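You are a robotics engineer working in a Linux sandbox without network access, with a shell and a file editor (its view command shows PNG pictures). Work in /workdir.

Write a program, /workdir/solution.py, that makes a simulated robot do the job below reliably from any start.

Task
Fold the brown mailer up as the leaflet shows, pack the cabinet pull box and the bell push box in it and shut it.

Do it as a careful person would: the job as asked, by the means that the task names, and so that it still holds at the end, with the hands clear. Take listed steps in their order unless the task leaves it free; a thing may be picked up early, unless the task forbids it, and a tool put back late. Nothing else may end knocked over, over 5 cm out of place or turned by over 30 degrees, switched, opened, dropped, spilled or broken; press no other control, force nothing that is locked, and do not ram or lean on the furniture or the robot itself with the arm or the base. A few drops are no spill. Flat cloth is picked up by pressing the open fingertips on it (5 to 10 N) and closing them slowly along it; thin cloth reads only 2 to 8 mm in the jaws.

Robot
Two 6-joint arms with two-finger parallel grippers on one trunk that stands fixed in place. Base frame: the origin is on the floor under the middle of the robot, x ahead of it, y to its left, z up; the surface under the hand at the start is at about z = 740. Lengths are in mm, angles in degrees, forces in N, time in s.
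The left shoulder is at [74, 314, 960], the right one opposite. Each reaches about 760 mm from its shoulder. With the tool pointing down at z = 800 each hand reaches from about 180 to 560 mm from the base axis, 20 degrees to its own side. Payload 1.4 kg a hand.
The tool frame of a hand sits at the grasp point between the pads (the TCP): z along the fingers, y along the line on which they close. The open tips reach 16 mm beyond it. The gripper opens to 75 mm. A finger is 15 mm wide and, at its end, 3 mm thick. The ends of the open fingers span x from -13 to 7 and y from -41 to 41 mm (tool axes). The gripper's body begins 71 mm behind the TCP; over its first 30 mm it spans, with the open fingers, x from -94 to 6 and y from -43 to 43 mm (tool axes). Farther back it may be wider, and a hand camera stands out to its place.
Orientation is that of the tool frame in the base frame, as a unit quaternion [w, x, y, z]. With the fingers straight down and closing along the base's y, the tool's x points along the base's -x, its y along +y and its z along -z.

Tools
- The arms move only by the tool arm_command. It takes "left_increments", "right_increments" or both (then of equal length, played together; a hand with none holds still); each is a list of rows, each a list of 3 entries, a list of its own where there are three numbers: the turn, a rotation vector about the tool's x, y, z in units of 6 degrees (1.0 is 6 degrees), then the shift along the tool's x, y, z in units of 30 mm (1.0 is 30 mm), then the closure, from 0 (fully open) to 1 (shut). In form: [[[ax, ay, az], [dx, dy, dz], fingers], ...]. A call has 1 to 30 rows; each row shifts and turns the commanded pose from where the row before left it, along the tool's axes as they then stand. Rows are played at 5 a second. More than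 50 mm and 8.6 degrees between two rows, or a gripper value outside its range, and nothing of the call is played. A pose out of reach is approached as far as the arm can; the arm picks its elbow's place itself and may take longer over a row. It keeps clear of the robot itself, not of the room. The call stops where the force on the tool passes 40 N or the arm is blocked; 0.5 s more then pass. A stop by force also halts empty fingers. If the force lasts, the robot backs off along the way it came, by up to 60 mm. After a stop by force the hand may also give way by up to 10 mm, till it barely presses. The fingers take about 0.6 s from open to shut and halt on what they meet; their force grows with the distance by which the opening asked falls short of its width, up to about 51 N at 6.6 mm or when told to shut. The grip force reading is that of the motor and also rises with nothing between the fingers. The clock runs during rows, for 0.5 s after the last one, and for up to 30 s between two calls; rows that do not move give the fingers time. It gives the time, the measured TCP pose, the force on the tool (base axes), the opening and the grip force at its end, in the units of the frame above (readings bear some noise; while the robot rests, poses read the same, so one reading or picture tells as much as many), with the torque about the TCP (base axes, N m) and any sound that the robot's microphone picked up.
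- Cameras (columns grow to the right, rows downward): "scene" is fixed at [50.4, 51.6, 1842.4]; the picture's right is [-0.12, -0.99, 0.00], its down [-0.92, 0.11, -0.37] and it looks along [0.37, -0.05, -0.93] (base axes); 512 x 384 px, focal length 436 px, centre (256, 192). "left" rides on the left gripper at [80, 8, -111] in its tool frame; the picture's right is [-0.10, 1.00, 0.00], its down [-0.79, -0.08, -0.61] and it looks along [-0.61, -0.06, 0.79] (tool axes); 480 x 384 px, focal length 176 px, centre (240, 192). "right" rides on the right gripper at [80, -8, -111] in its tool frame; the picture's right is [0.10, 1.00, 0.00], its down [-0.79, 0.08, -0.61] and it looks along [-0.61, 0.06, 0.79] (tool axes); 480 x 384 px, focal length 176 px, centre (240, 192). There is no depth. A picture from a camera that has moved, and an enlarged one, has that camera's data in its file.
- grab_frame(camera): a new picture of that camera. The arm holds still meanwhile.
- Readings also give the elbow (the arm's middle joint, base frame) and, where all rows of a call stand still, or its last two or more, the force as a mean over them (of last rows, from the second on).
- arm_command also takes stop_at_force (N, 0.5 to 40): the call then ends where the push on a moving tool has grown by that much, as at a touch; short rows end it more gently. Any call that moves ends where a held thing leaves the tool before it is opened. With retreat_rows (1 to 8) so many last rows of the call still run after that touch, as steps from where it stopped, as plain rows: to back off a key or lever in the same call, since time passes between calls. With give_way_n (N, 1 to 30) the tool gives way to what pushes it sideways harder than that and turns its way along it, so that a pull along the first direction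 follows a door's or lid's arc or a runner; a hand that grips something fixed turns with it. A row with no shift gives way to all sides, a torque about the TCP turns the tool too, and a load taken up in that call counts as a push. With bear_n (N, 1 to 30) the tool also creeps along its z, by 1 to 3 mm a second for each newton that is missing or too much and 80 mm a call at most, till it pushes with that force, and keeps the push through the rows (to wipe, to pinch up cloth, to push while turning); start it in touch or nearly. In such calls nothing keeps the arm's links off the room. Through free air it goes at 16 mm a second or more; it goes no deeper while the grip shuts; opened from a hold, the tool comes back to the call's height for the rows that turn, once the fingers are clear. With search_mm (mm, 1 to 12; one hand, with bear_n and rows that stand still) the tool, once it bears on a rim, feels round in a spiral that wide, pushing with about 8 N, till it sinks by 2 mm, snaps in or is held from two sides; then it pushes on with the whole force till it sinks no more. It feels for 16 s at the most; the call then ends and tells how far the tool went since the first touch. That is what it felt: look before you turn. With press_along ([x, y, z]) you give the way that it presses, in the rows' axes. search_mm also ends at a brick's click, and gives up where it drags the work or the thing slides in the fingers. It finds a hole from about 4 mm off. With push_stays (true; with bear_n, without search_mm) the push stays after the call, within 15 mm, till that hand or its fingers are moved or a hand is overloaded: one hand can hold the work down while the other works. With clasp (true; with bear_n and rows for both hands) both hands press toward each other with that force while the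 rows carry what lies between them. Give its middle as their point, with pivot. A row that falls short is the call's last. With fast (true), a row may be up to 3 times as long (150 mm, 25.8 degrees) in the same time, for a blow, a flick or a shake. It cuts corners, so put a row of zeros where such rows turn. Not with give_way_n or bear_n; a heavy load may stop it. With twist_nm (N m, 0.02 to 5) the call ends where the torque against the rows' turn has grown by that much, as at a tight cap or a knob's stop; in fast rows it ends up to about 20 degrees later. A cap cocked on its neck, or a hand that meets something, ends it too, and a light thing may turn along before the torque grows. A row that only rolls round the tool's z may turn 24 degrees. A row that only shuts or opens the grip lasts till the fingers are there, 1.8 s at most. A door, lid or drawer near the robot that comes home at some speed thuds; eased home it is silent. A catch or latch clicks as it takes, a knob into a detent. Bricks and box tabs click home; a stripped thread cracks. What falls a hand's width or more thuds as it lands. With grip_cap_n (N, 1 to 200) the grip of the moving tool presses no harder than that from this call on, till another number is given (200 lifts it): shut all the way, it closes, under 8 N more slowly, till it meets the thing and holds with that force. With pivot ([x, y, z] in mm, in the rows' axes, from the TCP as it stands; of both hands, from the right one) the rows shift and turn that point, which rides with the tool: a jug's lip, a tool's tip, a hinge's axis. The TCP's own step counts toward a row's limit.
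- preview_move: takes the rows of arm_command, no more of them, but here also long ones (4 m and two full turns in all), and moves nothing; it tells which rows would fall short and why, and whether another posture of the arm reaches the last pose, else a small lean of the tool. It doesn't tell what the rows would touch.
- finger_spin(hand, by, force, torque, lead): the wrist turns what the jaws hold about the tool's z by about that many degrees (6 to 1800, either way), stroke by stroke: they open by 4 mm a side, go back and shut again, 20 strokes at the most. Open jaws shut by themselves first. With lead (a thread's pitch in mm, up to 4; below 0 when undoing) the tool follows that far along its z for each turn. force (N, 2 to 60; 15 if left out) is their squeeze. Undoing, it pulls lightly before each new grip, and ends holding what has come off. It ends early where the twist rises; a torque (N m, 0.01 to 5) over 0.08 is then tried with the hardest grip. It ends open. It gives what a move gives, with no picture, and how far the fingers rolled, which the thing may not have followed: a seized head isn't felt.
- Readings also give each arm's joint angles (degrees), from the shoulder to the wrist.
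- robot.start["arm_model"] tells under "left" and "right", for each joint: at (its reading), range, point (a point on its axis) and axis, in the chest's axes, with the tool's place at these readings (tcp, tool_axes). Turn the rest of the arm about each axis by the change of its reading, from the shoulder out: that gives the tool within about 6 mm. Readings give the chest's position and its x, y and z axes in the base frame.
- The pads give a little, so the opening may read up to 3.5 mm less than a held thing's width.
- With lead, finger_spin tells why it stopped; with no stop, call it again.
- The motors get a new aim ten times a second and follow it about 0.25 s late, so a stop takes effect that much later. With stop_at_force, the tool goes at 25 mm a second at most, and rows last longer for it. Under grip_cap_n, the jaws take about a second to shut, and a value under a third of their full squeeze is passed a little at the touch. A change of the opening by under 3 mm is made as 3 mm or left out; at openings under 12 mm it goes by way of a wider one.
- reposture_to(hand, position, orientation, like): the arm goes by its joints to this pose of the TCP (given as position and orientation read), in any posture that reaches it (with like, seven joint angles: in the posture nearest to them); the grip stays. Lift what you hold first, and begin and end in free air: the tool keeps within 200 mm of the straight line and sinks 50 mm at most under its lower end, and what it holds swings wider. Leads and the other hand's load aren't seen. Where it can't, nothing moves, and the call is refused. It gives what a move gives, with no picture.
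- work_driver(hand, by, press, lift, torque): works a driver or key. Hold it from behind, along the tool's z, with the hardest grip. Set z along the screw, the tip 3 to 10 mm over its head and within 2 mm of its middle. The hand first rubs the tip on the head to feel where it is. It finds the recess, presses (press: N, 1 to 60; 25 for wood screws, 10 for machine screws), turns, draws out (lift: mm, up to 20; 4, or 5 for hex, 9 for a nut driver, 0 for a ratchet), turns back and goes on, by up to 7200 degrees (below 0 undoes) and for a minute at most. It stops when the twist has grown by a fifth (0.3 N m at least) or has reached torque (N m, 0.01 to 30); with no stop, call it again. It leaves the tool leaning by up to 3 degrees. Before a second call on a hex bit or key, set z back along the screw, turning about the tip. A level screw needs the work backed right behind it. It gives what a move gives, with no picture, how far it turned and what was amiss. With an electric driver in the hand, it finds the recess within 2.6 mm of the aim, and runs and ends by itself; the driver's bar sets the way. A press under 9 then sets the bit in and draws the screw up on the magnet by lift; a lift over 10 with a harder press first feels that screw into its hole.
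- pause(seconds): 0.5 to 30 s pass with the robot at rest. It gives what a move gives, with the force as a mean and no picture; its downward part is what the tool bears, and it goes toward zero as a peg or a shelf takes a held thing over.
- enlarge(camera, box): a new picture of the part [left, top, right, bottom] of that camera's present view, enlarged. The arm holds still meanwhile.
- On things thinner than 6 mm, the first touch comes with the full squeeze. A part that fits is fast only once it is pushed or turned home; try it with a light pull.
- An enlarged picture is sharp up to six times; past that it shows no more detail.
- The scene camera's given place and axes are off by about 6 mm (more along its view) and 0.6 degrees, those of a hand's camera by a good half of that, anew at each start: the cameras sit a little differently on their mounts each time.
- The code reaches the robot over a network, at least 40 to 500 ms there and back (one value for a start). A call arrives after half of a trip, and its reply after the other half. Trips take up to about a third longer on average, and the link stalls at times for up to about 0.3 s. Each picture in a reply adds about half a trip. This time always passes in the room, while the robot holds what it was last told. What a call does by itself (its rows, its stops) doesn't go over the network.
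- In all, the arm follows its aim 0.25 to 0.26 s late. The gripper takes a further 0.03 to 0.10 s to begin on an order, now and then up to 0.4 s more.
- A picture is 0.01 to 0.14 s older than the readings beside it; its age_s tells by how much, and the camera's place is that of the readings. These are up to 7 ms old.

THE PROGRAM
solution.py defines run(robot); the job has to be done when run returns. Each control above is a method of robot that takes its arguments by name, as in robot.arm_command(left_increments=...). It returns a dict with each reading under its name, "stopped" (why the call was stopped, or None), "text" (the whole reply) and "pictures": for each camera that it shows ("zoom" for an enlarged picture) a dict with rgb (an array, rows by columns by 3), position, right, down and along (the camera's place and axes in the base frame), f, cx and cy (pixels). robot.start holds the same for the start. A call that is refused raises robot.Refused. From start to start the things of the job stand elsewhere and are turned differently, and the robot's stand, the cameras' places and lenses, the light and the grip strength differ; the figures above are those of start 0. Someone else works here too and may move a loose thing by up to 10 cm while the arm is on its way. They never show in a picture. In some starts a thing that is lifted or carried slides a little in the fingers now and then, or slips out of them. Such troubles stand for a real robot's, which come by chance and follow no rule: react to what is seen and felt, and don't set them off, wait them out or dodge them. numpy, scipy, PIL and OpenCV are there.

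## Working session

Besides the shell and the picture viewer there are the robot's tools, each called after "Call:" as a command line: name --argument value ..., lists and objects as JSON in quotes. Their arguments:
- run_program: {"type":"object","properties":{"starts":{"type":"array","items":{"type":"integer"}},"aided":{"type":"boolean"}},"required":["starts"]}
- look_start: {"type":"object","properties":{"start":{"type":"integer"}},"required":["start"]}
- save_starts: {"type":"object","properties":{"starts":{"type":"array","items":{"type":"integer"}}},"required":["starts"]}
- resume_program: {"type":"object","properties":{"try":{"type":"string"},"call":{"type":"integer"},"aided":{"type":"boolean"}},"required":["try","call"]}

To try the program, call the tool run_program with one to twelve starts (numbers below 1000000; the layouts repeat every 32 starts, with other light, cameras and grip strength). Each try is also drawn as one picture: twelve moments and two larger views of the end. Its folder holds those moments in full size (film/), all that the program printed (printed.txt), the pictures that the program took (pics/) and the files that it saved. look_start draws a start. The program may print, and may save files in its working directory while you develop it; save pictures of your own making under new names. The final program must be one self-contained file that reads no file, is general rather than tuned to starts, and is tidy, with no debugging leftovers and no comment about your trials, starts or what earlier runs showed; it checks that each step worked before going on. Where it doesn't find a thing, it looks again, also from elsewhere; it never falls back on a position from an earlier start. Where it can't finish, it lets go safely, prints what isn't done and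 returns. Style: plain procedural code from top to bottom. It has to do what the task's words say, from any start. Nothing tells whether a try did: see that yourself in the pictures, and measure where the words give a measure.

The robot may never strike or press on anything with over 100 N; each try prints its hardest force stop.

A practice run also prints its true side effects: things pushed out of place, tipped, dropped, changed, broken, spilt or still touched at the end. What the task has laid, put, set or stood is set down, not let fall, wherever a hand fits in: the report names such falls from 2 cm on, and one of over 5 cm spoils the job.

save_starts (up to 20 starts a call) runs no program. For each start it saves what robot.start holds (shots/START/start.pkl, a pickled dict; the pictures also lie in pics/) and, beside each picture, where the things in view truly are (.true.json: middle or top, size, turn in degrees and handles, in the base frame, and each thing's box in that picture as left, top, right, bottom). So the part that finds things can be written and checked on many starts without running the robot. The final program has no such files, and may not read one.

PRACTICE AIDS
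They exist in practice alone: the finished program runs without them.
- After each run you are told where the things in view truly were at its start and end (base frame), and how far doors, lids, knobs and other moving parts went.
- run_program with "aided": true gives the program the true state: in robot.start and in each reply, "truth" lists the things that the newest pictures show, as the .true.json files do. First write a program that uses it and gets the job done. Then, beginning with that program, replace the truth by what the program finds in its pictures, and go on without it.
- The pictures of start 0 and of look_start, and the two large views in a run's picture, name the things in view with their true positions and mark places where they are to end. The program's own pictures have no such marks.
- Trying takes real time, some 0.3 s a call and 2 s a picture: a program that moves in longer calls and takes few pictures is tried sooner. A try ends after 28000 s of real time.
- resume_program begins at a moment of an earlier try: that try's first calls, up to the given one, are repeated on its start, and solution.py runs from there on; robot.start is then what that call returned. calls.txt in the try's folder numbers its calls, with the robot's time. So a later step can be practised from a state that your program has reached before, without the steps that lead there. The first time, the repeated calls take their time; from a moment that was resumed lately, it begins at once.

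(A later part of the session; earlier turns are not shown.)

```bash
cd /workdir; cat dev/base.py dev/model.py dev/arm.py
```

```text
import numpy as np
import cv2
from scipy.optimize import least_squares
from scipy.spatial.distance import cdist
from scipy.spatial.transform import Rotation

HANDS = ('left', 'right')
SIDE = {'left': -1, 'right': 1}          # sign of X in the mailer frame
OTHER = {'left': 'right', 'right': 'left'}
UP = np.array([0.0, 0.0, 1.0])
TABLE = 740.0


# ---------------------------------------------------------------- geometry
def unit(v):
    v = np.asarray(v, float)
    return v / np.linalg.norm(v)


def pose(R, p):
    T = np.eye(4)
    T[:3, :3], T[:3, 3] = R, p
    return T


def inv(T):
    return pose(T[:3, :3].T, -T[:3, :3].T @ T[:3, 3])


def rot(axis, degrees):
    x, y, z = unit(axis)
    K = np.array([[0, -z, y], [z, 0, -x], [-y, x, 0]])
    a = np.radians(degrees)
    return np.eye(3) + np.sin(a) * K + (1 - np.cos(a)) * K @ K


def rotvec(R):
    return np.degrees(Rotation.from_matrix(R).as_rotvec())


def twist(d):
    """Pose from a shift (mm) and a rotation vector (degrees)."""
    return pose(Rotation.from_rotvec(np.radians(d[3:])).as_matrix(), d[:3])


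def apply(T, points):
    return np.asarray(points, float) @ T[:3, :3].T + T[:3, 3]


def shifted(T, v):
    return pose(T[:3, :3], T[:3, 3] + v)


def axes(z, x=None, y=None):
    """Orientation with the given z, and x or y as near as can be to the one given."""
    z = unit(z)
    if x is not None:
        y = np.cross(z, x)
    x = unit(np.cross(y, z))
    return np.column_stack([x, np.cross(z, x), z])


def between(A, B, s):
    turn = Rotation.from_rotvec(np.radians(rotvec(A[:3, :3].T @ B[:3, :3])) * s).as_matrix()
    return pose(A[:3, :3] @ turn, A[:3, 3] + s * (B[:3, 3] - A[:3, 3]))


def apart(A, B):
    return np.linalg.norm(B[:3, 3] - A[:3, 3]), np.linalg.norm(rotvec(A[:3, :3].T @ B[:3, :3]))


def table_pose(x, y, yaw, z=TABLE + 1.5):
    return pose(rot(UP, yaw), [x, y, z])


def yaw_of(T):
    return np.degrees(np.arctan2(T[1, 0], T[0, 0]))


def nudged(T, x, y, yaw):
    return pose(rot(UP, yaw) @ T[:3, :3], T[:3, 3] + [x, y, 0])


def grid(*ranges):
    return np.stack(np.meshgrid(*ranges, indexing='ij'), -1).reshape(-1, len(ranges)).astype(float)

# ---------------------------------------------------------------- the mailer's shape
# Mailer frame: origin in the middle of the floor (mid thickness), X along its length,
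# Y toward the lid, Z up.  Outlines are given for the flat blank.
CARD = 3.0
HALF_X, HALF_Y, WALL = 98.2, 61.5, 66.8


def mirrored(points, sx=1, sy=1):
    return [(sx * x, sy * y) for x, y in points]


def make_panels():
    """name -> (parent, point on the hinge, hinge axis, outline); positive angles fold up."""
    ear = [(94.9, 64.2), (148, 64.6), (151.6, 68), (151.6, 110), (126.7, 123.8), (94.9, 125.8)]
    wing = [(87.1, 130.2), (100, 133.5), (113, 141), (129, 158), (144.2, 181.3), (144.2, 220.2), (87.1, 240.5)]
    corner = [(59.1 + 23 * np.cos(a), 284.8 + 23 * np.sin(a)) for a in np.radians([0, 22, 45, 68, 90])]
    notch = [(10.5 * np.cos(a), -127.7 + 10.5 * np.sin(a)) for a in np.radians([180, 135, 90, 45, 0])]
    flap = [(82.1, 247.6)] + corner
    panels = {
        'floor': (None, (0, 0), (1, 0), [(-HALF_X, -HALF_Y), (HALF_X, -HALF_Y), (HALF_X, HALF_Y), (-HALF_X, HALF_Y)]),
        'front': ('floor', (0, -HALF_Y), (-1, 0), [(-94.9, -127.7)] + notch + [(94.9, -127.7), (94.9, -HALF_Y), (-94.9, -HALF_Y)]),
        'back': ('floor', (0, HALF_Y), (1, 0), [(-94.9, HALF_Y), (94.9, HALF_Y), (94.9, 128.3), (-94.9, 128.3)]),
        'lid': ('back', (0, 128.3), (1, 0), [(-87.1, 128.3), (87.1, 128.3), (87.1, 247.6), (-87.1, 247.6)]),
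        'flap': ('lid', (0, 247.6), (1, 0), flap + mirrored(flap, -1)[::-1]),
    }
    for side, s in (('left', -1), ('right', 1)):
        for name, parent, x, outline in (
                ('front ear', 'front', 94.9, mirrored(ear, 1, -1)[::-1]),
                ('back ear', 'back', 94.9, ear),
                ('wing', 'lid', 87.1, wing),
                ('outer', 'floor', HALF_X, [(HALF_X, -62.3), (165.2, -62.3), (165.2, 62.3), (HALF_X, 62.3)]),
                ('top', side + ' outer', 165.2, [(165.2, -59), (172, -58.7), (172, 58.7), (165.2, 59)]),
                ('inner', side + ' top', 172, [(172, -58.7), (235.8, -55.5), (235.8, 55.5), (172, 58.7)])):
            panels[side + ' ' + name] = (parent, (s * x, 0), (0, -s), mirrored(outline, s)[::s])
    return {k: (p, np.array([*at, 0.0]), np.array([*ax, 0.0]), np.array(o, float)) for k, (p, at, ax, o) in panels.items()}


PANELS = make_panels()
HINGES = [k for k in PANELS if k != 'floor']


def panel_frames(angles):
    """Pose of each panel in the mailer frame; it maps flat coordinates to folded ones."""
    frames = {'floor': np.eye(4)}
    for name in HINGES:
        parent, at, axis, _ = PANELS[name]
        R = rot(axis, angles.get(name, 0.0))
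        frames[name] = frames[parent] @ pose(R, at - R @ at)
    return frames


def make_cover():
    """Panel number at each square millimetre of the flat blank, -1 beside it."""
    cover = np.full((640, 640), -1, np.int32)
    for k, panel in enumerate(PANELS.values()):
        cv2.fillPoly(cover, [np.round((panel[3] + 320) * 8).astype(np.int32)], k, shift=3)
    return cover


def make_rim(spacing=5.0):
    """Points along the edges of all panels: panel number, flat place, outward normal."""
    rim = []
    for k, (_, _, _, outline) in enumerate(PANELS.values()):
        for a, b in zip(outline, np.roll(outline, -1, 0)):
            n = int(np.linalg.norm(b - a) / spacing)
            x, y = unit(b - a)
            rim += [[k, *(a + s * (b - a)), 0, y, -x, 0] for s in (np.arange(n) + 0.5) / max(n, 1)]
    rim = np.array(rim)
    return rim[:, 0].astype(int), rim[:, 1:4], rim[:, 4:7]


def carried_by(hinge, panel):
    return panel is not None and (panel == hinge or carried_by(hinge, PANELS[panel][0]))


COVER = make_cover()
RIM_PANEL, RIM_AT, RIM_OUT = make_rim()
CARRIES = np.array([[carried_by(hinge, panel) for hinge in HINGES] for panel in PANELS])


def panel_poses(M, angles):
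    return M @ np.array(list(panel_frames(angles).values()))


def placed(poses, panel, points):
    """Flat points, each on its own panel, where the panels' poses put them."""
    return np.einsum('nij,nj->ni', poses[panel, :3, :3], points) + poses[panel, :3, 3]


def surface(angles, spacing=22):
    """Points spread over the card, in the mailer frame."""
    y, x = np.nonzero(COVER[::spacing, ::spacing] >= 0)
    flat = np.c_[x, y, 0 * x] * spacing - [320, 320, 0]
    return placed(panel_poses(np.eye(4), angles), COVER[y * spacing, x * spacing], flat)


def first_hit(poses, eye, points):
    """The panel that each ray from the eye through a point meets first (-1 for none), and how far along it."""
    R, origin = poses[:, :3, :3], poses[:, :3, 3]
    start = np.einsum('kji,kj->ki', R, eye - origin)[:, None]
    ray = (points - eye) @ R
    far = -start[..., 2] / (ray[..., 2] + 1e-9)
    x, y = (np.clip(start[..., i] + far * ray[..., i] + 320.5, 0, 639).astype(int) for i in (0, 1))
    far[(COVER[y, x] != np.arange(len(poses))[:, None]) | (far < 0)] = np.inf
    nearest = far.min(0)
    return np.where(np.isfinite(nearest), far.argmin(0), -1), nearest


# ---------------------------------------------------------------- arms
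JOINTS = [0, 1, 3, 4, 5, 6]                       # the third listed joint is a dummy
LAG = np.array([0.3, 1.0, 0.8, 0.65, 0.7, 0.6])   # degrees by which friction keeps a joint behind
STIFF = np.radians([80, 80, 80, 10, 10, 10]) * 1000   # N mm per degree
BACKLASH = np.array([0, 0, 0, 0.24, 0.17, 0.15])
MOST_LEAD = 112                                   # mm that a command may lie beyond the fingertip
TIP = np.array([1.5, 0.0, 15.0])                  # end of the shut fingers, tool frame
robot = None
last = {}                                         # newest readings
sounds = []
arms = {}


class Hitch(Exception):
    """A step went amiss; it is tried again after a new look."""


class Unfinished(Exception):
    """A step can't be done."""


def forward(hand, q):
    """Tool pose, joint axes and joint points for the joint angles q."""
    arm = arms[hand]
    T, ax, pt = np.eye(4), [], []
    for a, p, turn in zip(arm['axis'], arm['point'], q - arm['at']):
        ax.append(T[:3, :3] @ a)
        pt.append(T[:3, :3] @ p + T[:3, 3])
        R = rot(a, turn)
        T = T @ pose(R, p - R @ p)
    return T @ arm['tool'], np.array(ax), np.array(pt)


def inverse(hand, T, q, limits=True):
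    """Joint angles near q for the tool pose T, and by how much (mm) they miss it."""
    q = np.array(q, float)
    low, high = arms[hand]['range'].T
    for _ in range(40):
        P, ax, pt = forward(hand, q)
        e = np.r_[T[:3, 3] - P[:3, 3], 2.6 * rotvec(T[:3, :3] @ P[:3, :3].T)]
        if np.linalg.norm(e) < 0.02:
            break
        J = np.vstack([np.cross(ax, P[:3, 3] - pt).T, 149 * ax.T])
        step = np.degrees(np.linalg.solve(J.T @ J + 20 * np.eye(6), J.T @ e))
        q += step * min(1, 25 / np.abs(step).max())
        if limits:
            q = np.clip(q, low, high)
    return q, np.linalg.norm(e)


def read_pose(hand):
    w, x, y, z = last[hand + '_orientation']
    return pose(Rotation.from_quat([x, y, z, w]).as_matrix(), last[hand + '_position'])


def read_joints(hand):
    return inverse(hand, read_pose(hand), np.array(last[hand + '_joint angles'])[JOINTS], False)[0]


def joint_error(hand, q, offset=None):
    """True minus read joint angles: the zero offsets, and the play taken up by the hand's weight."""
    T, ax, pt = forward(hand, q)
    weight = np.cross(T[:3, :3] @ [-35, 0, -90] + T[:3, 3] - pt, [0, 0, -0.007])
    play = BACKLASH * np.tanh((weight * ax).sum(1) / 0.1)
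    return (arms[hand]['offset'] if offset is None else offset) + play


def tool_pose(hand):
    """Where the tool truly is."""
    q = read_joints(hand)
    return forward(hand, q + joint_error(hand, q))[0]


def given_pose(pic):
    R = np.column_stack([pic['right'], pic['down'], pic['along']])
    return pose(Rotation.from_matrix(R).as_matrix(), pic['position'])


def picture(camera, box=None):
    if box is None:
        return robot.grab_frame(camera=camera)['pictures'][camera]
    return robot.enlarge(camera=camera, box=box)['pictures']['zoom']


def connect(the_robot):
    global robot
    robot = the_robot
    last.update(robot.start)
    chest = np.array(last['chest position'])
    for hand in HANDS:
        m = robot.start['arm_model'][hand]
        arms[hand] = {k: np.array(m[k], float)[JOINTS] for k in ('axis', 'point', 'at', 'range')}
        arm = arms[hand]
        arm['axis'] /= np.linalg.norm(arm['axis'], axis=1, keepdims=True)
        arm['point'] += chest
        arm['tool'] = pose(Rotation.from_matrix(np.array(m['tool_axes']).T).as_matrix(), m['tcp'] + chest)
        arm.update(offset=np.zeros(6), mount=np.zeros(6), grip=0.0, trim=np.zeros(6), way=np.zeros(6),
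                   lean=np.zeros(6), push=np.zeros(3), tip=TIP, load=np.zeros((0, 4)))
        arm.update(sent=read_pose(hand), q=read_joints(hand), camera=inv(read_pose(hand)) @ given_pose(last['pictures'][hand]))


def aim(hand):
    """The true pose that the hand was last sent to."""
    q = arms[hand]['q']
    return forward(hand, q + joint_error(hand, q))[0]


def row_to(hand, q):
    """Command that takes the hand to the read joint angles q, leading each joint by its friction."""
    arm = arms[hand]
    T, ax, pt = forward(hand, q)
    levers = np.cross(ax, apply(T, arm['tip']) - pt)
    lean = levers @ arm['push'] / STIFF
    lean /= max(1, np.linalg.norm(np.radians(lean) @ levers) / MOST_LEAD)
    arm['way'] = np.clip(arm['way'] + (q + lean - arm['q'] - arm['lean']) / 0.25, -1, 1)
    arm.update(q=q, lean=lean)
    return forward(hand, q + lean + LAG * arm['way'] + arm['trim'])[0], float(np.clip(arm['grip'], 0, 1))


def send(commands, again=True, **options):
    """Plays (pose, closure) commands as rows; raises Hitch where a hand meets something or loses its load."""
    rows = {hand: [] for hand in commands}
    for step in zip(*commands.values()):
        gaps = np.array([apart(arms[hand]['sent'], T) for hand, (T, _) in zip(commands, step)]).max(0)
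        n = 1 + int(max(gaps[0] / 48, gaps[1] / 8.3))
        for hand, (T, grip) in zip(commands, step):
            for left in range(n, 0, -1):
                D = inv(arms[hand]['sent']) @ between(arms[hand]['sent'], T, 1 / left)
                arms[hand]['sent'] = arms[hand]['sent'] @ D
                rows[hand].append([(rotvec(D[:3, :3]) / 6).tolist(), (D[:3, 3] / 30).tolist(), grip])
            arms[hand]['sent'] = T
    for i in range(0, len(next(iter(rows.values()))), 30):
        reply = robot.arm_command(**{h + '_increments': r[i:i + 30] for h, r in rows.items()}, **options)
        last.update(reply)
        sounds.append(reply.get('heard') or '')
        remarks(reply)
        if reply['stopped']:
            if again and 'left the tool' in reply['stopped'] and not any(len(arms[h]['load']) for h in HANDS):
                for hand in HANDS:
                    stay(hand)
                    arms[hand]['push'] = 0.7 * arms[hand]['push']
                return send({h: [row_to(h, arms[h]['q'])] * 3 for h in HANDS}, False, **options)
            for hand in HANDS:
                relax(hand)
            raise Hitch(reply['stopped'])
        if 'out of reach' in reply['text']:
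            for hand in rows:
                relax(hand)
            return


def stay(hand):
    """Makes the place where the hand is its commanded one."""
    arms[hand]['sent'] = read_pose(hand)
    try:
        last.update(robot.reposture_to(hand=hand, position=last[hand + '_position'], orientation=last[hand + '_orientation']))
    except robot.Refused as why:
        print('The', hand, 'hand keeps its command:', why)


def relax(hand):
    arms[hand].update(q=read_joints(hand), trim=np.zeros(6), way=np.zeros(6), lean=np.zeros(6), push=np.zeros(3))
    stay(hand)


def move(paths, step=30.0, turn=6.0, grip=None, rest=0, push=None, gap=None, **options):
    """Takes hands along true poses (hand -> pose or list of poses), in rows of at most step mm."""
    paths = {h: [p] if isinstance(p, np.ndarray) else list(p) for h, p in paths.items()}
    rows = {h: [] for h in paths}
    now = {h: aim(h) for h in paths}
    if grip is not None:
        for h in paths:
            arms[h]['grip'] = grip
    for goals in zip(*paths.values()):
        gaps = np.array([apart(now[h], T) for h, T in zip(paths, goals)]).max(0)
        more = {h: (push or {}).get(h, arms[h]['push']) - arms[h]['push'] for h in paths}
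        n = max(1, int(np.ceil(max(gaps[0] / step, gaps[1] / turn, max(map(np.linalg.norm, more.values())) / 3))))
        for h, T in zip(paths, goals):
            for k in range(1, n + 1):
                if gap is not None:
                    arms[h]['grip'] += (1 - gap / 75 - arms[h]['grip']) / (n + 1 - k)
                arms[h]['push'] = arms[h]['push'] + more[h] / n
                error = joint_error(h, arms[h]['q'])
                q, miss = inverse(h, between(now[h], T, k / n), arms[h]['q'] + error)
                dbg(miss > 2 and k == n, '!! out of reach', h, T[:3, 3].round(), round(miss), q.round())
                rows[h].append(row_to(h, q - joint_error(h, q - error)))
            now[h] = T
    for h in paths:
        rows[h] += [row_to(h, arms[h]['q']) for _ in range(rest)]
    send(rows, **options)


def settle(*hands, within=1.0, tries=4, most=1.5):
    """Trims the command till the hands have truly got to where they were sent."""
    for _ in range(tries):
        rows = {}
        for hand in hands:
            arm = arms[hand]
            if apart(aim(hand), tool_pose(hand))[0] > within:
                miss = arm['q'] - read_joints(hand)
                off = np.abs(miss) > 0.12
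                back = off & (np.sign(miss) * arm['way'] < 0.9)
                arm['way'] = np.where(off, np.sign(miss), arm['way'])
                arm['trim'] = np.clip(arm['trim'] + np.where(off & ~back, miss, 0), -most, most)
                rows[hand] = [row_to(hand, arm['q']) for _ in range(2)]
        if not rows:
            break
        send(rows)


def posture(hand, T):
    """Joint angles for the tool pose T from the arm's nominal measures, and the degrees left to the nearest limit."""
    s = SIDE[hand]
    wrist = T[:3, :3] @ [-44.3, 0, -166] + T[:3, 3] - [60, -300 * s, 960]
    yaw = np.degrees(np.arctan2(wrist[1], wrist[0]))
    R = rot(UP, -yaw) @ T[:3, :3]
    pitch = np.degrees(np.arctan2(R[0, 2], R[2, 2]))
    pitch += 360 * (pitch < -60)
    out = np.hypot(*wrist[:2]) - 20 - 74 * np.sin(np.radians(pitch))
    up = wrist[2] - 74 * np.cos(np.radians(pitch))
    span = np.hypot(out, up)
    bend = np.arccos(np.clip((span ** 2 - 264 ** 2 - 252.3 ** 2) / (2 * 264 * 252.3), -1, 1))
    shoulder = np.degrees(np.arctan2(out, up) - np.arctan2(252.3 * np.sin(bend), 264 + 252.3 * np.cos(bend)))
    elbow = np.degrees(bend) + 13.76
    q = np.array([s * yaw, shoulder, elbow, pitch - shoulder - elbow,
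                  90 - s * np.degrees(np.arcsin(R[1, 2])), s * np.degrees(np.arctan2(R[1, 0], R[1, 1]))])
    low, high = arms[hand]['range'].T
    return q, min((q - low).min(), (high - q).min(), (512 - span) / 2)
```

```bash
cd /workdir; cat dev/clear.py dev/dbg.py dev/e25.py t3.py t.py
```

```text
# ---------------------------------------------------------------- keeping clear
folds = dict.fromkeys(HINGES, 0.0)                # degrees, as last seen or as a step should have left them
loose, fast = set(), set()                        # hinges that have been worked, and those that the tabs hold square
things = {}                                       # name -> (pose, half size)
world = {'M': table_pose(420, 60, -90)}           # the mailer's pose, and the places chosen for it
PLATE = (pose(np.eye(3), [32, 0, 886]), np.array([133, 425, 7]))


def hold_fast(hinges):
    for name in hinges:
        fast.add(name)
        loose.discard(name)
        folds[name] = 90.0


def finger_points():
    points = []
    for z in (15, 5, -12, -30, -48, -66):
        wide = np.interp(-z, [-15, 35, 52], [-4, -50, -94])
        thick = np.interp(-z, [-15, 12, 55], [2.5, 6.5, 22])
        points += [(x, y, z) for x in np.linspace(wide, 7, 2 + int((7 - wide) / 25)) for y in (0, thick)]
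    return np.array(points)


FINGER = finger_points()
BODY = np.array([(x, y, -81, 12) for x in np.linspace(-82, -6, 5) for y in np.linspace(-31, 31, 4)]
                + [(-44, 0, z, 30) for z in (-112, -135)] + [(-44, 0, -166, 34)]
                + [(x, 0, -118, 14) for x in (-5, 15, 35, 55)] + [(86, y, -118, 21) for y in (-8, 8)], float)


def arm_balls(hand, q, gap):
    """Balls (x, y, z, radius) that stand for the arm at the true joint angles q."""
    T, _, pt = forward(hand, q)
    fingers = np.vstack([(FINGER + [0, gap / 2, 0]) * [1, s, 1] for s in (1, -1)])
    balls = np.vstack([np.c_[fingers, np.zeros(len(fingers))], BODY, arms[hand]['load']])
    balls = [np.c_[apply(T, balls[:, :3]), balls[:, 3]]]
    wrist = apply(T, [-44.3, 0, -166])
    for a, b, radius in ((pt[1], pt[2], 40), (pt[2], pt[3], 38), (pt[3], wrist, 33), (wrist, wrist + 68 * unit(pt[4] - wrist), 35)):
        line = np.linspace(a, b, 2 + int(np.linalg.norm(b - a) / 30))
        balls.append(np.c_[line, np.full(len(line), radius)])
    return np.vstack(balls)


def gap_to_block(balls, T, half):
    return np.linalg.norm(np.maximum(np.abs(apply(inv(T), balls[:, :3])) - half, 0), axis=1) - balls[:, 3]


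def blocks():
    """All that stands on the table, as blocks."""
    found = list(things.values())
    for name, F in panel_frames(folds).items():
        low, high = PANELS[name][3].min(0), PANELS[name][3].max(0)
        found.append((world['M'] @ F @ twist([*(low + high) / 2, 0, 0, 0, 0]), np.r_[(high - low) / 2, CARD / 2]))
    return found


def clearance(hand, joints):
    """Least distance of the arm from the things, the table, the robot's plate and the other arm, for each posture."""
    gap, other = 75 * (1 - arms[hand]['grip']), OTHER[hand]
    balls = np.array([arm_balls(hand, q + arms[hand]['offset'], gap) for q in joints])
    flat = balls.reshape(-1, 4)
    others = arm_balls(other, arms[other]['q'] + arms[other]['offset'], 75 * (1 - arms[other]['grip']))
    on_base = np.hypot(flat[:, 0] - 70, np.abs(flat[:, 1]) - 300) < 110
    gaps = [gap_to_block(flat, *block) for block in blocks()]
    gaps += [flat[:, 2] - flat[:, 3] - TABLE, gap_to_block(flat, *PLATE) + 999 * on_base,
             (cdist(flat[:, :3], others[:, :3]) - others[:, 3]).min(1) - flat[:, 3]]
    return np.min(gaps, 0).reshape(len(joints), -1).min(1)


def rest_pose(hand):
    return pose(axes([0, 0, -1], x=[-1, 0, 0]), [270, -SIDE[hand] * 380, 950])


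def joints_for(hand, T):
    q = inverse(hand, T, posture(hand, T)[0])[0]
    return q - joint_error(hand, q)


def joint_steps(hand, stops):
    """Joint angles along straight legs between the stops, a row's length apart."""
    steps = []
    for a, b in zip(stops, stops[1:]):
        poses = [forward(hand, a + s * (b - a))[0] for s in np.linspace(0, 1, 7)]
        gaps = np.array([apart(A, B) for A, B in zip(poses, poses[1:])]).max(0) * 6
        n = int(np.ceil(max(gaps[0] / 32, gaps[1] / 5.5, 1e-3)))
        steps += [a + k / n * (b - a) for k in range(1, n + 1)]
    return steps


def route(hand, end):
    """The shortest of a few ways to the joint angles that keeps clear, else the one that keeps clearest."""
    start = arms[hand]['q']
    if np.abs(end - start).max() < 1:
        return [end]

    def detours(q):
        T = forward(hand, q)[0]
        inward = unit([60 - T[0, 3], -300 * SIDE[hand] - T[1, 3], 0])
        outward = np.array([0, -SIDE[hand], 0])
        shifts = (70 * UP, -70 * T[:3, 2], 110 * inward + 40 * UP, 110 * outward + 30 * UP)
        return [[]] + [[inverse(hand, shifted(T, v), q)[0]] for v in shifts if posture(hand, shifted(T, v))[1] > 3]
    ways = [[start] + a + home + b + [end] for a in detours(start) for b in detours(end)
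            for home in ([], [joints_for(hand, rest_pose(hand))])]
    ways.sort(key=lambda way: np.linalg.norm(np.diff(way, axis=0), axis=1).sum() + 10 * len(way))
    first, final = clearance(hand, [start, end])
    best = (-np.inf, None)
    for way in ways:
        steps = joint_steps(hand, way)
        k = np.arange(len(steps))
        need = np.minimum(25, np.minimum(first + 4 * k, final + 4 * k[::-1]) - 3)
        spare = (clearance(hand, steps) - need).min()
        best = max(best, (spare, steps), key=lambda b: b[0])
        if spare > 0:
            break
    dbg(best[0] < -2, '!! route', hand, round(best[0]), round(first), round(final))
    return best[1]


def swing(goals, grip=None, rest=0, **options):
    """Takes hands to true poses in free air, by their joints."""
    for hand in goals if grip is not None else ():
        arms[hand]['grip'] = grip
    ways = {hand: route(hand, joints_for(hand, T)) for hand, T in goals.items()}
    n = max(map(len, ways.values())) + rest
    send({hand: [row_to(hand, q) for q in way + way[-1:] * (n - len(way))] for hand, way in ways.items()}, **options)


def reach_for(hand, T, grip, rest=2):
    """Takes an empty hand to a pose, after the other has made way if it is idle."""
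    other = OTHER[hand]
    if arms[other]['grip'] == 0 and apart(aim(other), rest_pose(other))[0] > 30:
        swing({other: rest_pose(other)})
    arms[hand]['tip'] = TIP
    swing({hand: T}, grip=grip, rest=rest, grip_cap_n=200)


# ---------------------------------------------------------------- poses about the mailer
FLIP_X, FLIP_Y = np.diag([-1.0, 1, 1, 1]), np.diag([1.0, -1, 1, 1])


def slant(heading, dip, roll=90):
    """Tool pointing toward heading (degrees from X) and down by dip; roll turns the camera up from below."""
    z = rot(UP, heading) @ rot([0, 1, 0], dip) @ [1, 0, 0]
    below = rot(UP, heading) @ rot([0, 1, 0], dip) @ [0, 0, -1]
    return axes(z, x=rot(z, roll) @ below)


def at(hand, R, point, tip=TIP, frame=None):
    """Pose with the tip at a point of the mailer frame; given for the right hand, mirrored for the left."""
    T = pose(R, np.asarray(point, float) - R @ tip)
    return (world['M'] if frame is None else frame) @ (T if hand == 'right' else FLIP_X @ T @ FLIP_Y)


def own(hand, v):
    """A vector of the right hand's version of the mailer frame, in the base frame."""
    return world['M'][:3, :3] @ (np.asarray(v, float) * [SIDE[hand], 1, 1])


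# ---------------------------------------------------------------- development aids
import pickle, time
np.set_printoptions(precision=1, suppress=True, linewidth=200)
LOG = []
USE_TRUTH = False
QUIET = True
TRACE = open('trace.txt', 'w') if 'NO_TRACE' not in globals() else None
KEY = {'wall top': 'top', 'outer wall': 'outer', 'inner wall': 'inner', 'lid wing': 'wing', 'front wall': 'front', 'back wall': 'back', 'tuck flap': 'flap'}
def say(*a):
    print(*a, file=TRACE, flush=True)
def dbg(cond, *a):
    if cond: say('  ', *a)
def short(n):
    n = n.replace('brown mailer ', '')
    for a, b in KEY.items(): n = n.replace(a, b)
    return n
def true_angles(tr=None):
    return {short(t['name']): t['now'] for t in (tr or last.get('truth') or []) if 'now' in t}
def true_mailer(tr=None):
    m = [t for t in (tr or last.get('truth') or []) if t['name'] == 'brown mailer']
    return '%d,%d,%d,%d,%d' % (*m[0]['centre'], m[0]['yaw'], m[0]['tilt']) if m else ''
ab = lambda k: ''.join(w[0] for w in k.split()).upper() if ' ' in k else k
def astr(A, skip=True):
    return ' '.join(f'{ab(k)}={v:.{int(k in ("front", "back") and v > 80)}f}' for k, v in sorted(A.items()) if abs(v) > 2.5 and not (k in fast and abs(v - 90) < 7) and not (skip and abs(v - 90) < 3.5 and k not in ('front', 'back', 'lid')))
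def tstr():
    return str(true_mailer()) + ' ' + astr(true_angles(), False)
SEEN = {}
def picture(camera, box=None):
    r = robot.enlarge(camera=camera, box=box) if box is not None else robot.grab_frame(camera=camera)
    p = r['pictures']['zoom' if box is not None else camera]
    if 'truth' in r:
        last['truth'] = r['truth']
        if SEEN.get('t') != last['t']: SEEN.clear()
        SEEN.update({t['name']: t for t in r['truth']}, t=last['t'])
    LOG.append(dict(cam=camera, box=box, pic=dict(p, rgb=None), png=cv2.imencode('.jpg', p['rgb'][..., ::-1], [1, 97, cv2.IMWRITE_JPEG_SAMPLING_FACTOR, 0x111111])[1], n=robot.n, folds=dict(folds), loose=set(loose), fast=set(fast), world=dict(world), things=dict(things),
                    state={k: v for k, v in last.items() if k not in ('pictures', 'text', 'arm_model')}, cal={h: (a['offset'], a['mount']) for h, a in arms.items()}))
    return p
def seen():
    return [t for k, t in SEEN.items() if k != 't']
def compare(best, views):
    _, share, M, A = best
    out = f'look #{len(LOG) - len(views)} {share:.2f} {M[0, 3]:.0f},{M[1, 3]:.0f},{yaw_of(M):.0f} {astr(A, False)}'
    if 'brown mailer' in SEEN:
        if world.get('gauge') is None: world['gauge'] = M @ inv(true_M(seen()))
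        T = world['gauge'] @ true_M(seen()); TA = true_angles(seen()); d = apart(T, M)
        bad = [f'{ab(k)}:{v:.0f}' for k, v in TA.items() if abs(v - A[k]) > (4 if k.split()[-1] not in ('top', 'inner') else 12)]
        if d[0] > 4 or d[1] > 1.5 or bad: out += f'  ## TRUE {true_mailer(seen())} d={d[0]:.0f} ' + ' '.join(bad)
    say(out)
def gauge():
    world['gauge'] = None
def override():
    if USE_TRUTH and 'brown mailer' in SEEN:
        if apart(world['gauge'] @ true_M(seen()), world['M'])[0] > 8: world['M'] = world['gauge'] @ true_M(seen())
        folds.update({k: v for k, v in true_angles(seen()).items() if abs(v - folds[k]) > 6})
def save():
    pickle.dump(dict(log=LOG, start=START), open('log.pkl', 'wb'))
def show(h, tag='', tip=(1.5, 0, 15)):
    T = tool_pose(h); A = aim(h); Mi = inv(world['M'])
    want = apply(Mi @ A, tip); tip = apply(Mi @ T, tip); f = lambda v: ','.join(f'{x:.0f}' for x in v)
    say(f"    . {tag} {h[0]} tip={f(tip)} err={f(tip - want)} F={f(last[h + '_ft_force'])} g={last[h + '_finger_gap']:.0f} {true_mailer()} {astr(true_angles())}")
FLATC = {'front': (0, -94.7), 'back': (0, 95.2), 'lid': (0, 188.2), 'flap': (0, 278)}
for _s, _k in (('left', -1), ('right', 1)):
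    FLATC.update({_s + ' ' + n: (_k * x, y) for n, x, y in (('front ear', 122.5, -93.7), ('back ear', 122.5, 93.7), ('outer', 132, 0), ('top', 168.9, 0), ('inner', 205.1, 0), ('wing', 112, 189))})
def true_M(tr):
    F = panel_frames({**folds, **true_angles(tr)}); known = true_angles(tr)
    m = [t for t in tr if t['name'] == 'brown mailer'][0]
    A = [[0, 0, 0]]; B = [m['centre']]
    for t in tr:
        n = short(t['name'])
        if n in FLATC and PANELS[n][0] in ('floor', *known):
            A.append(apply(F[n], [*FLATC[n], 0])); B.append(t['centre'])
    A = np.array(A, float); B = np.array(B, float)
    f = lambda x: np.r_[(apply(table_pose(*x), A) - B)[:, :2].ravel(), (x[2] - m['yaw']) * 1.0]
    return table_pose(*least_squares(f, [*m['centre'][:2], m['yaw']], loss='soft_l1').x)
def remarks(reply):
    for line in reply['text'].split('\n'):
        if not line.startswith(('t:', 'left_', 'right_', 'chest', 'truth', 'stops so far')) and 'joints allow' not in line and 'head pan' not in line and line.strip():
            say('  >>', line[:200])
def where():
    for t in seen():
        if t['name'] in ITEMS:
            t = dict(t, centre=apply(world['gauge'] if world.get('gauge') is not None else np.eye(4), t['centre']).round()); P = things.get(t['name'], [np.eye(4)])[0]
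            say('   ', t['name'][:4], 'true', t['centre'], t['yaw'], t.get('tilt'), 'in box', apply(inv(world['M']), t['centre']).round(), 'err', (P[:3, 3] - t['centre']).round(), round((yaw_of(P) - t['yaw'] + 90) % 180 - 90))

RESUME = None
class Counter:
    """Counts the calls, so that a checkpoint knows its call number."""
    def __init__(s, r, n=0): s.r = r; s.n = n; s.start = r.start; s.Refused = getattr(r, 'Refused', Exception); s.dry = hasattr(r, 'T') and isinstance(r.T, dict)
    def __getattr__(s, k):
        def f(*a, **kw):
            s.n += 1
            return getattr(s.r, k)(*a, **kw)
        return f
STOP = ()
def mark(name):
    if name.startswith(STOP): raise Unfinished('stop at ' + name)
    pickle.dump(dict(n=robot.n, arms=arms, last={k: v for k, v in last.items() if k != 'pictures'}, world=world, folds=folds, loose=loose, fast=fast, things=things, colour=table_colour, start=START, name=name), open(f'mark_{robot.n}.pkl', 'wb'))
    say(f'[{name} @{robot.n} t={last["t"]:.0f} cpu={time.process_time():.0f}]')
def begin(r):
    global robot, START
    if RESUME is None:
        START = dict(r.start, pictures={k: dict(p, rgb=None) for k, p in r.start['pictures'].items()})
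        connect(Counter(r)); return None
    import base64
    S = min((pickle.loads(base64.b64decode(x)) for x in RESUME), key=lambda S: abs(S['last']['t'] - r.start['t']) + sum(np.abs(np.array(S['last'][h + '_position']) - r.start[h + '_position']).sum() for h in HANDS)); robot = Counter(r, S['n']); START = robot.start = S['start']
    arms.update(S['arms']); last.update(S['last']); world.update(S['world']); folds.update(S['folds']); things.update(S['things']); table_colour.update(S['colour'])
    loose.update(S.get('loose', ['left wing', 'front', 'back', 'lid'] + [h for h in HINGES if 'ear' in h])); fast.update(S.get('fast', []))
    if 'loose' not in S:
        for h in HANDS:
            if world.get(h + ' seated'): hold_fast(f'{h} {part}' for part in ('outer', 'top', 'inner', 'front ear', 'back ear'))
    if robot.dry: r.resume(S)
    return S
def run(r):
    begin(r)
    try:
        do_job(); say('DONE'); print('DONE')
    except Unfinished as why:
        say('UNFINISHED', why); print('UNFINISHED', why)
    finally:
        save()
USE_TRUTH = False
exec(open('/workdir/dev/lib.py').read())
import time
def setup(e):
    folds.update(e['folds']); loose.clear(); loose.update(e['loose']); fast.clear(); fast.update(e['fast']); world.update(e['world']); things.clear(); things.update(e['things'])
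    for h in HANDS: arms[h]['offset'],arms[h]['mount']=e['cal'][h]
def pic(e): return dict(e['pic'],rgb=cv2.imdecode(e['png'],1)[...,::-1])
def view(e):
    setup(e); last.update(e['state']); return make_view(e['cam'],pic(e))
def opened(run):
    L=load(run); st=L['start']
    class R: start=st
    connect(R); return L['log']
import sys,pickle,runpy,numpy as np,os
os.makedirs('/tmp/t',exist_ok=True); os.chdir('/tmp/t')
G=runpy.run_path('/workdir/solution.py',init_globals={'NO_TRACE':1}); g=G['run'].__globals__
exec(open('/workdir/dev/check.py').read(),g); globals().update({k:v for k,v in g.items() if not k.startswith('__')})
class R: start=pickle.load(open('/workdir/shots/27/start.pkl','rb'))
connect(R)
def dense():
    P=[]
    for z in np.arange(15,-66,-2.):
        wide=np.interp(-z,[-15,35,52],[-4,-50,-94]); th=np.interp(-z,[-15,12,55],[2.5,6.5,22])
        P+=[(x,y,z) for x in np.linspace(wide,7,2+int((7-wide)/3)) for y in (0,th)]
    return np.array(P)
D=dense()
def fingers(T,gap=0): return apply(T,np.vstack([(D+[0,gap/2,0])*[1,s,1] for s in (1,-1)]))
```

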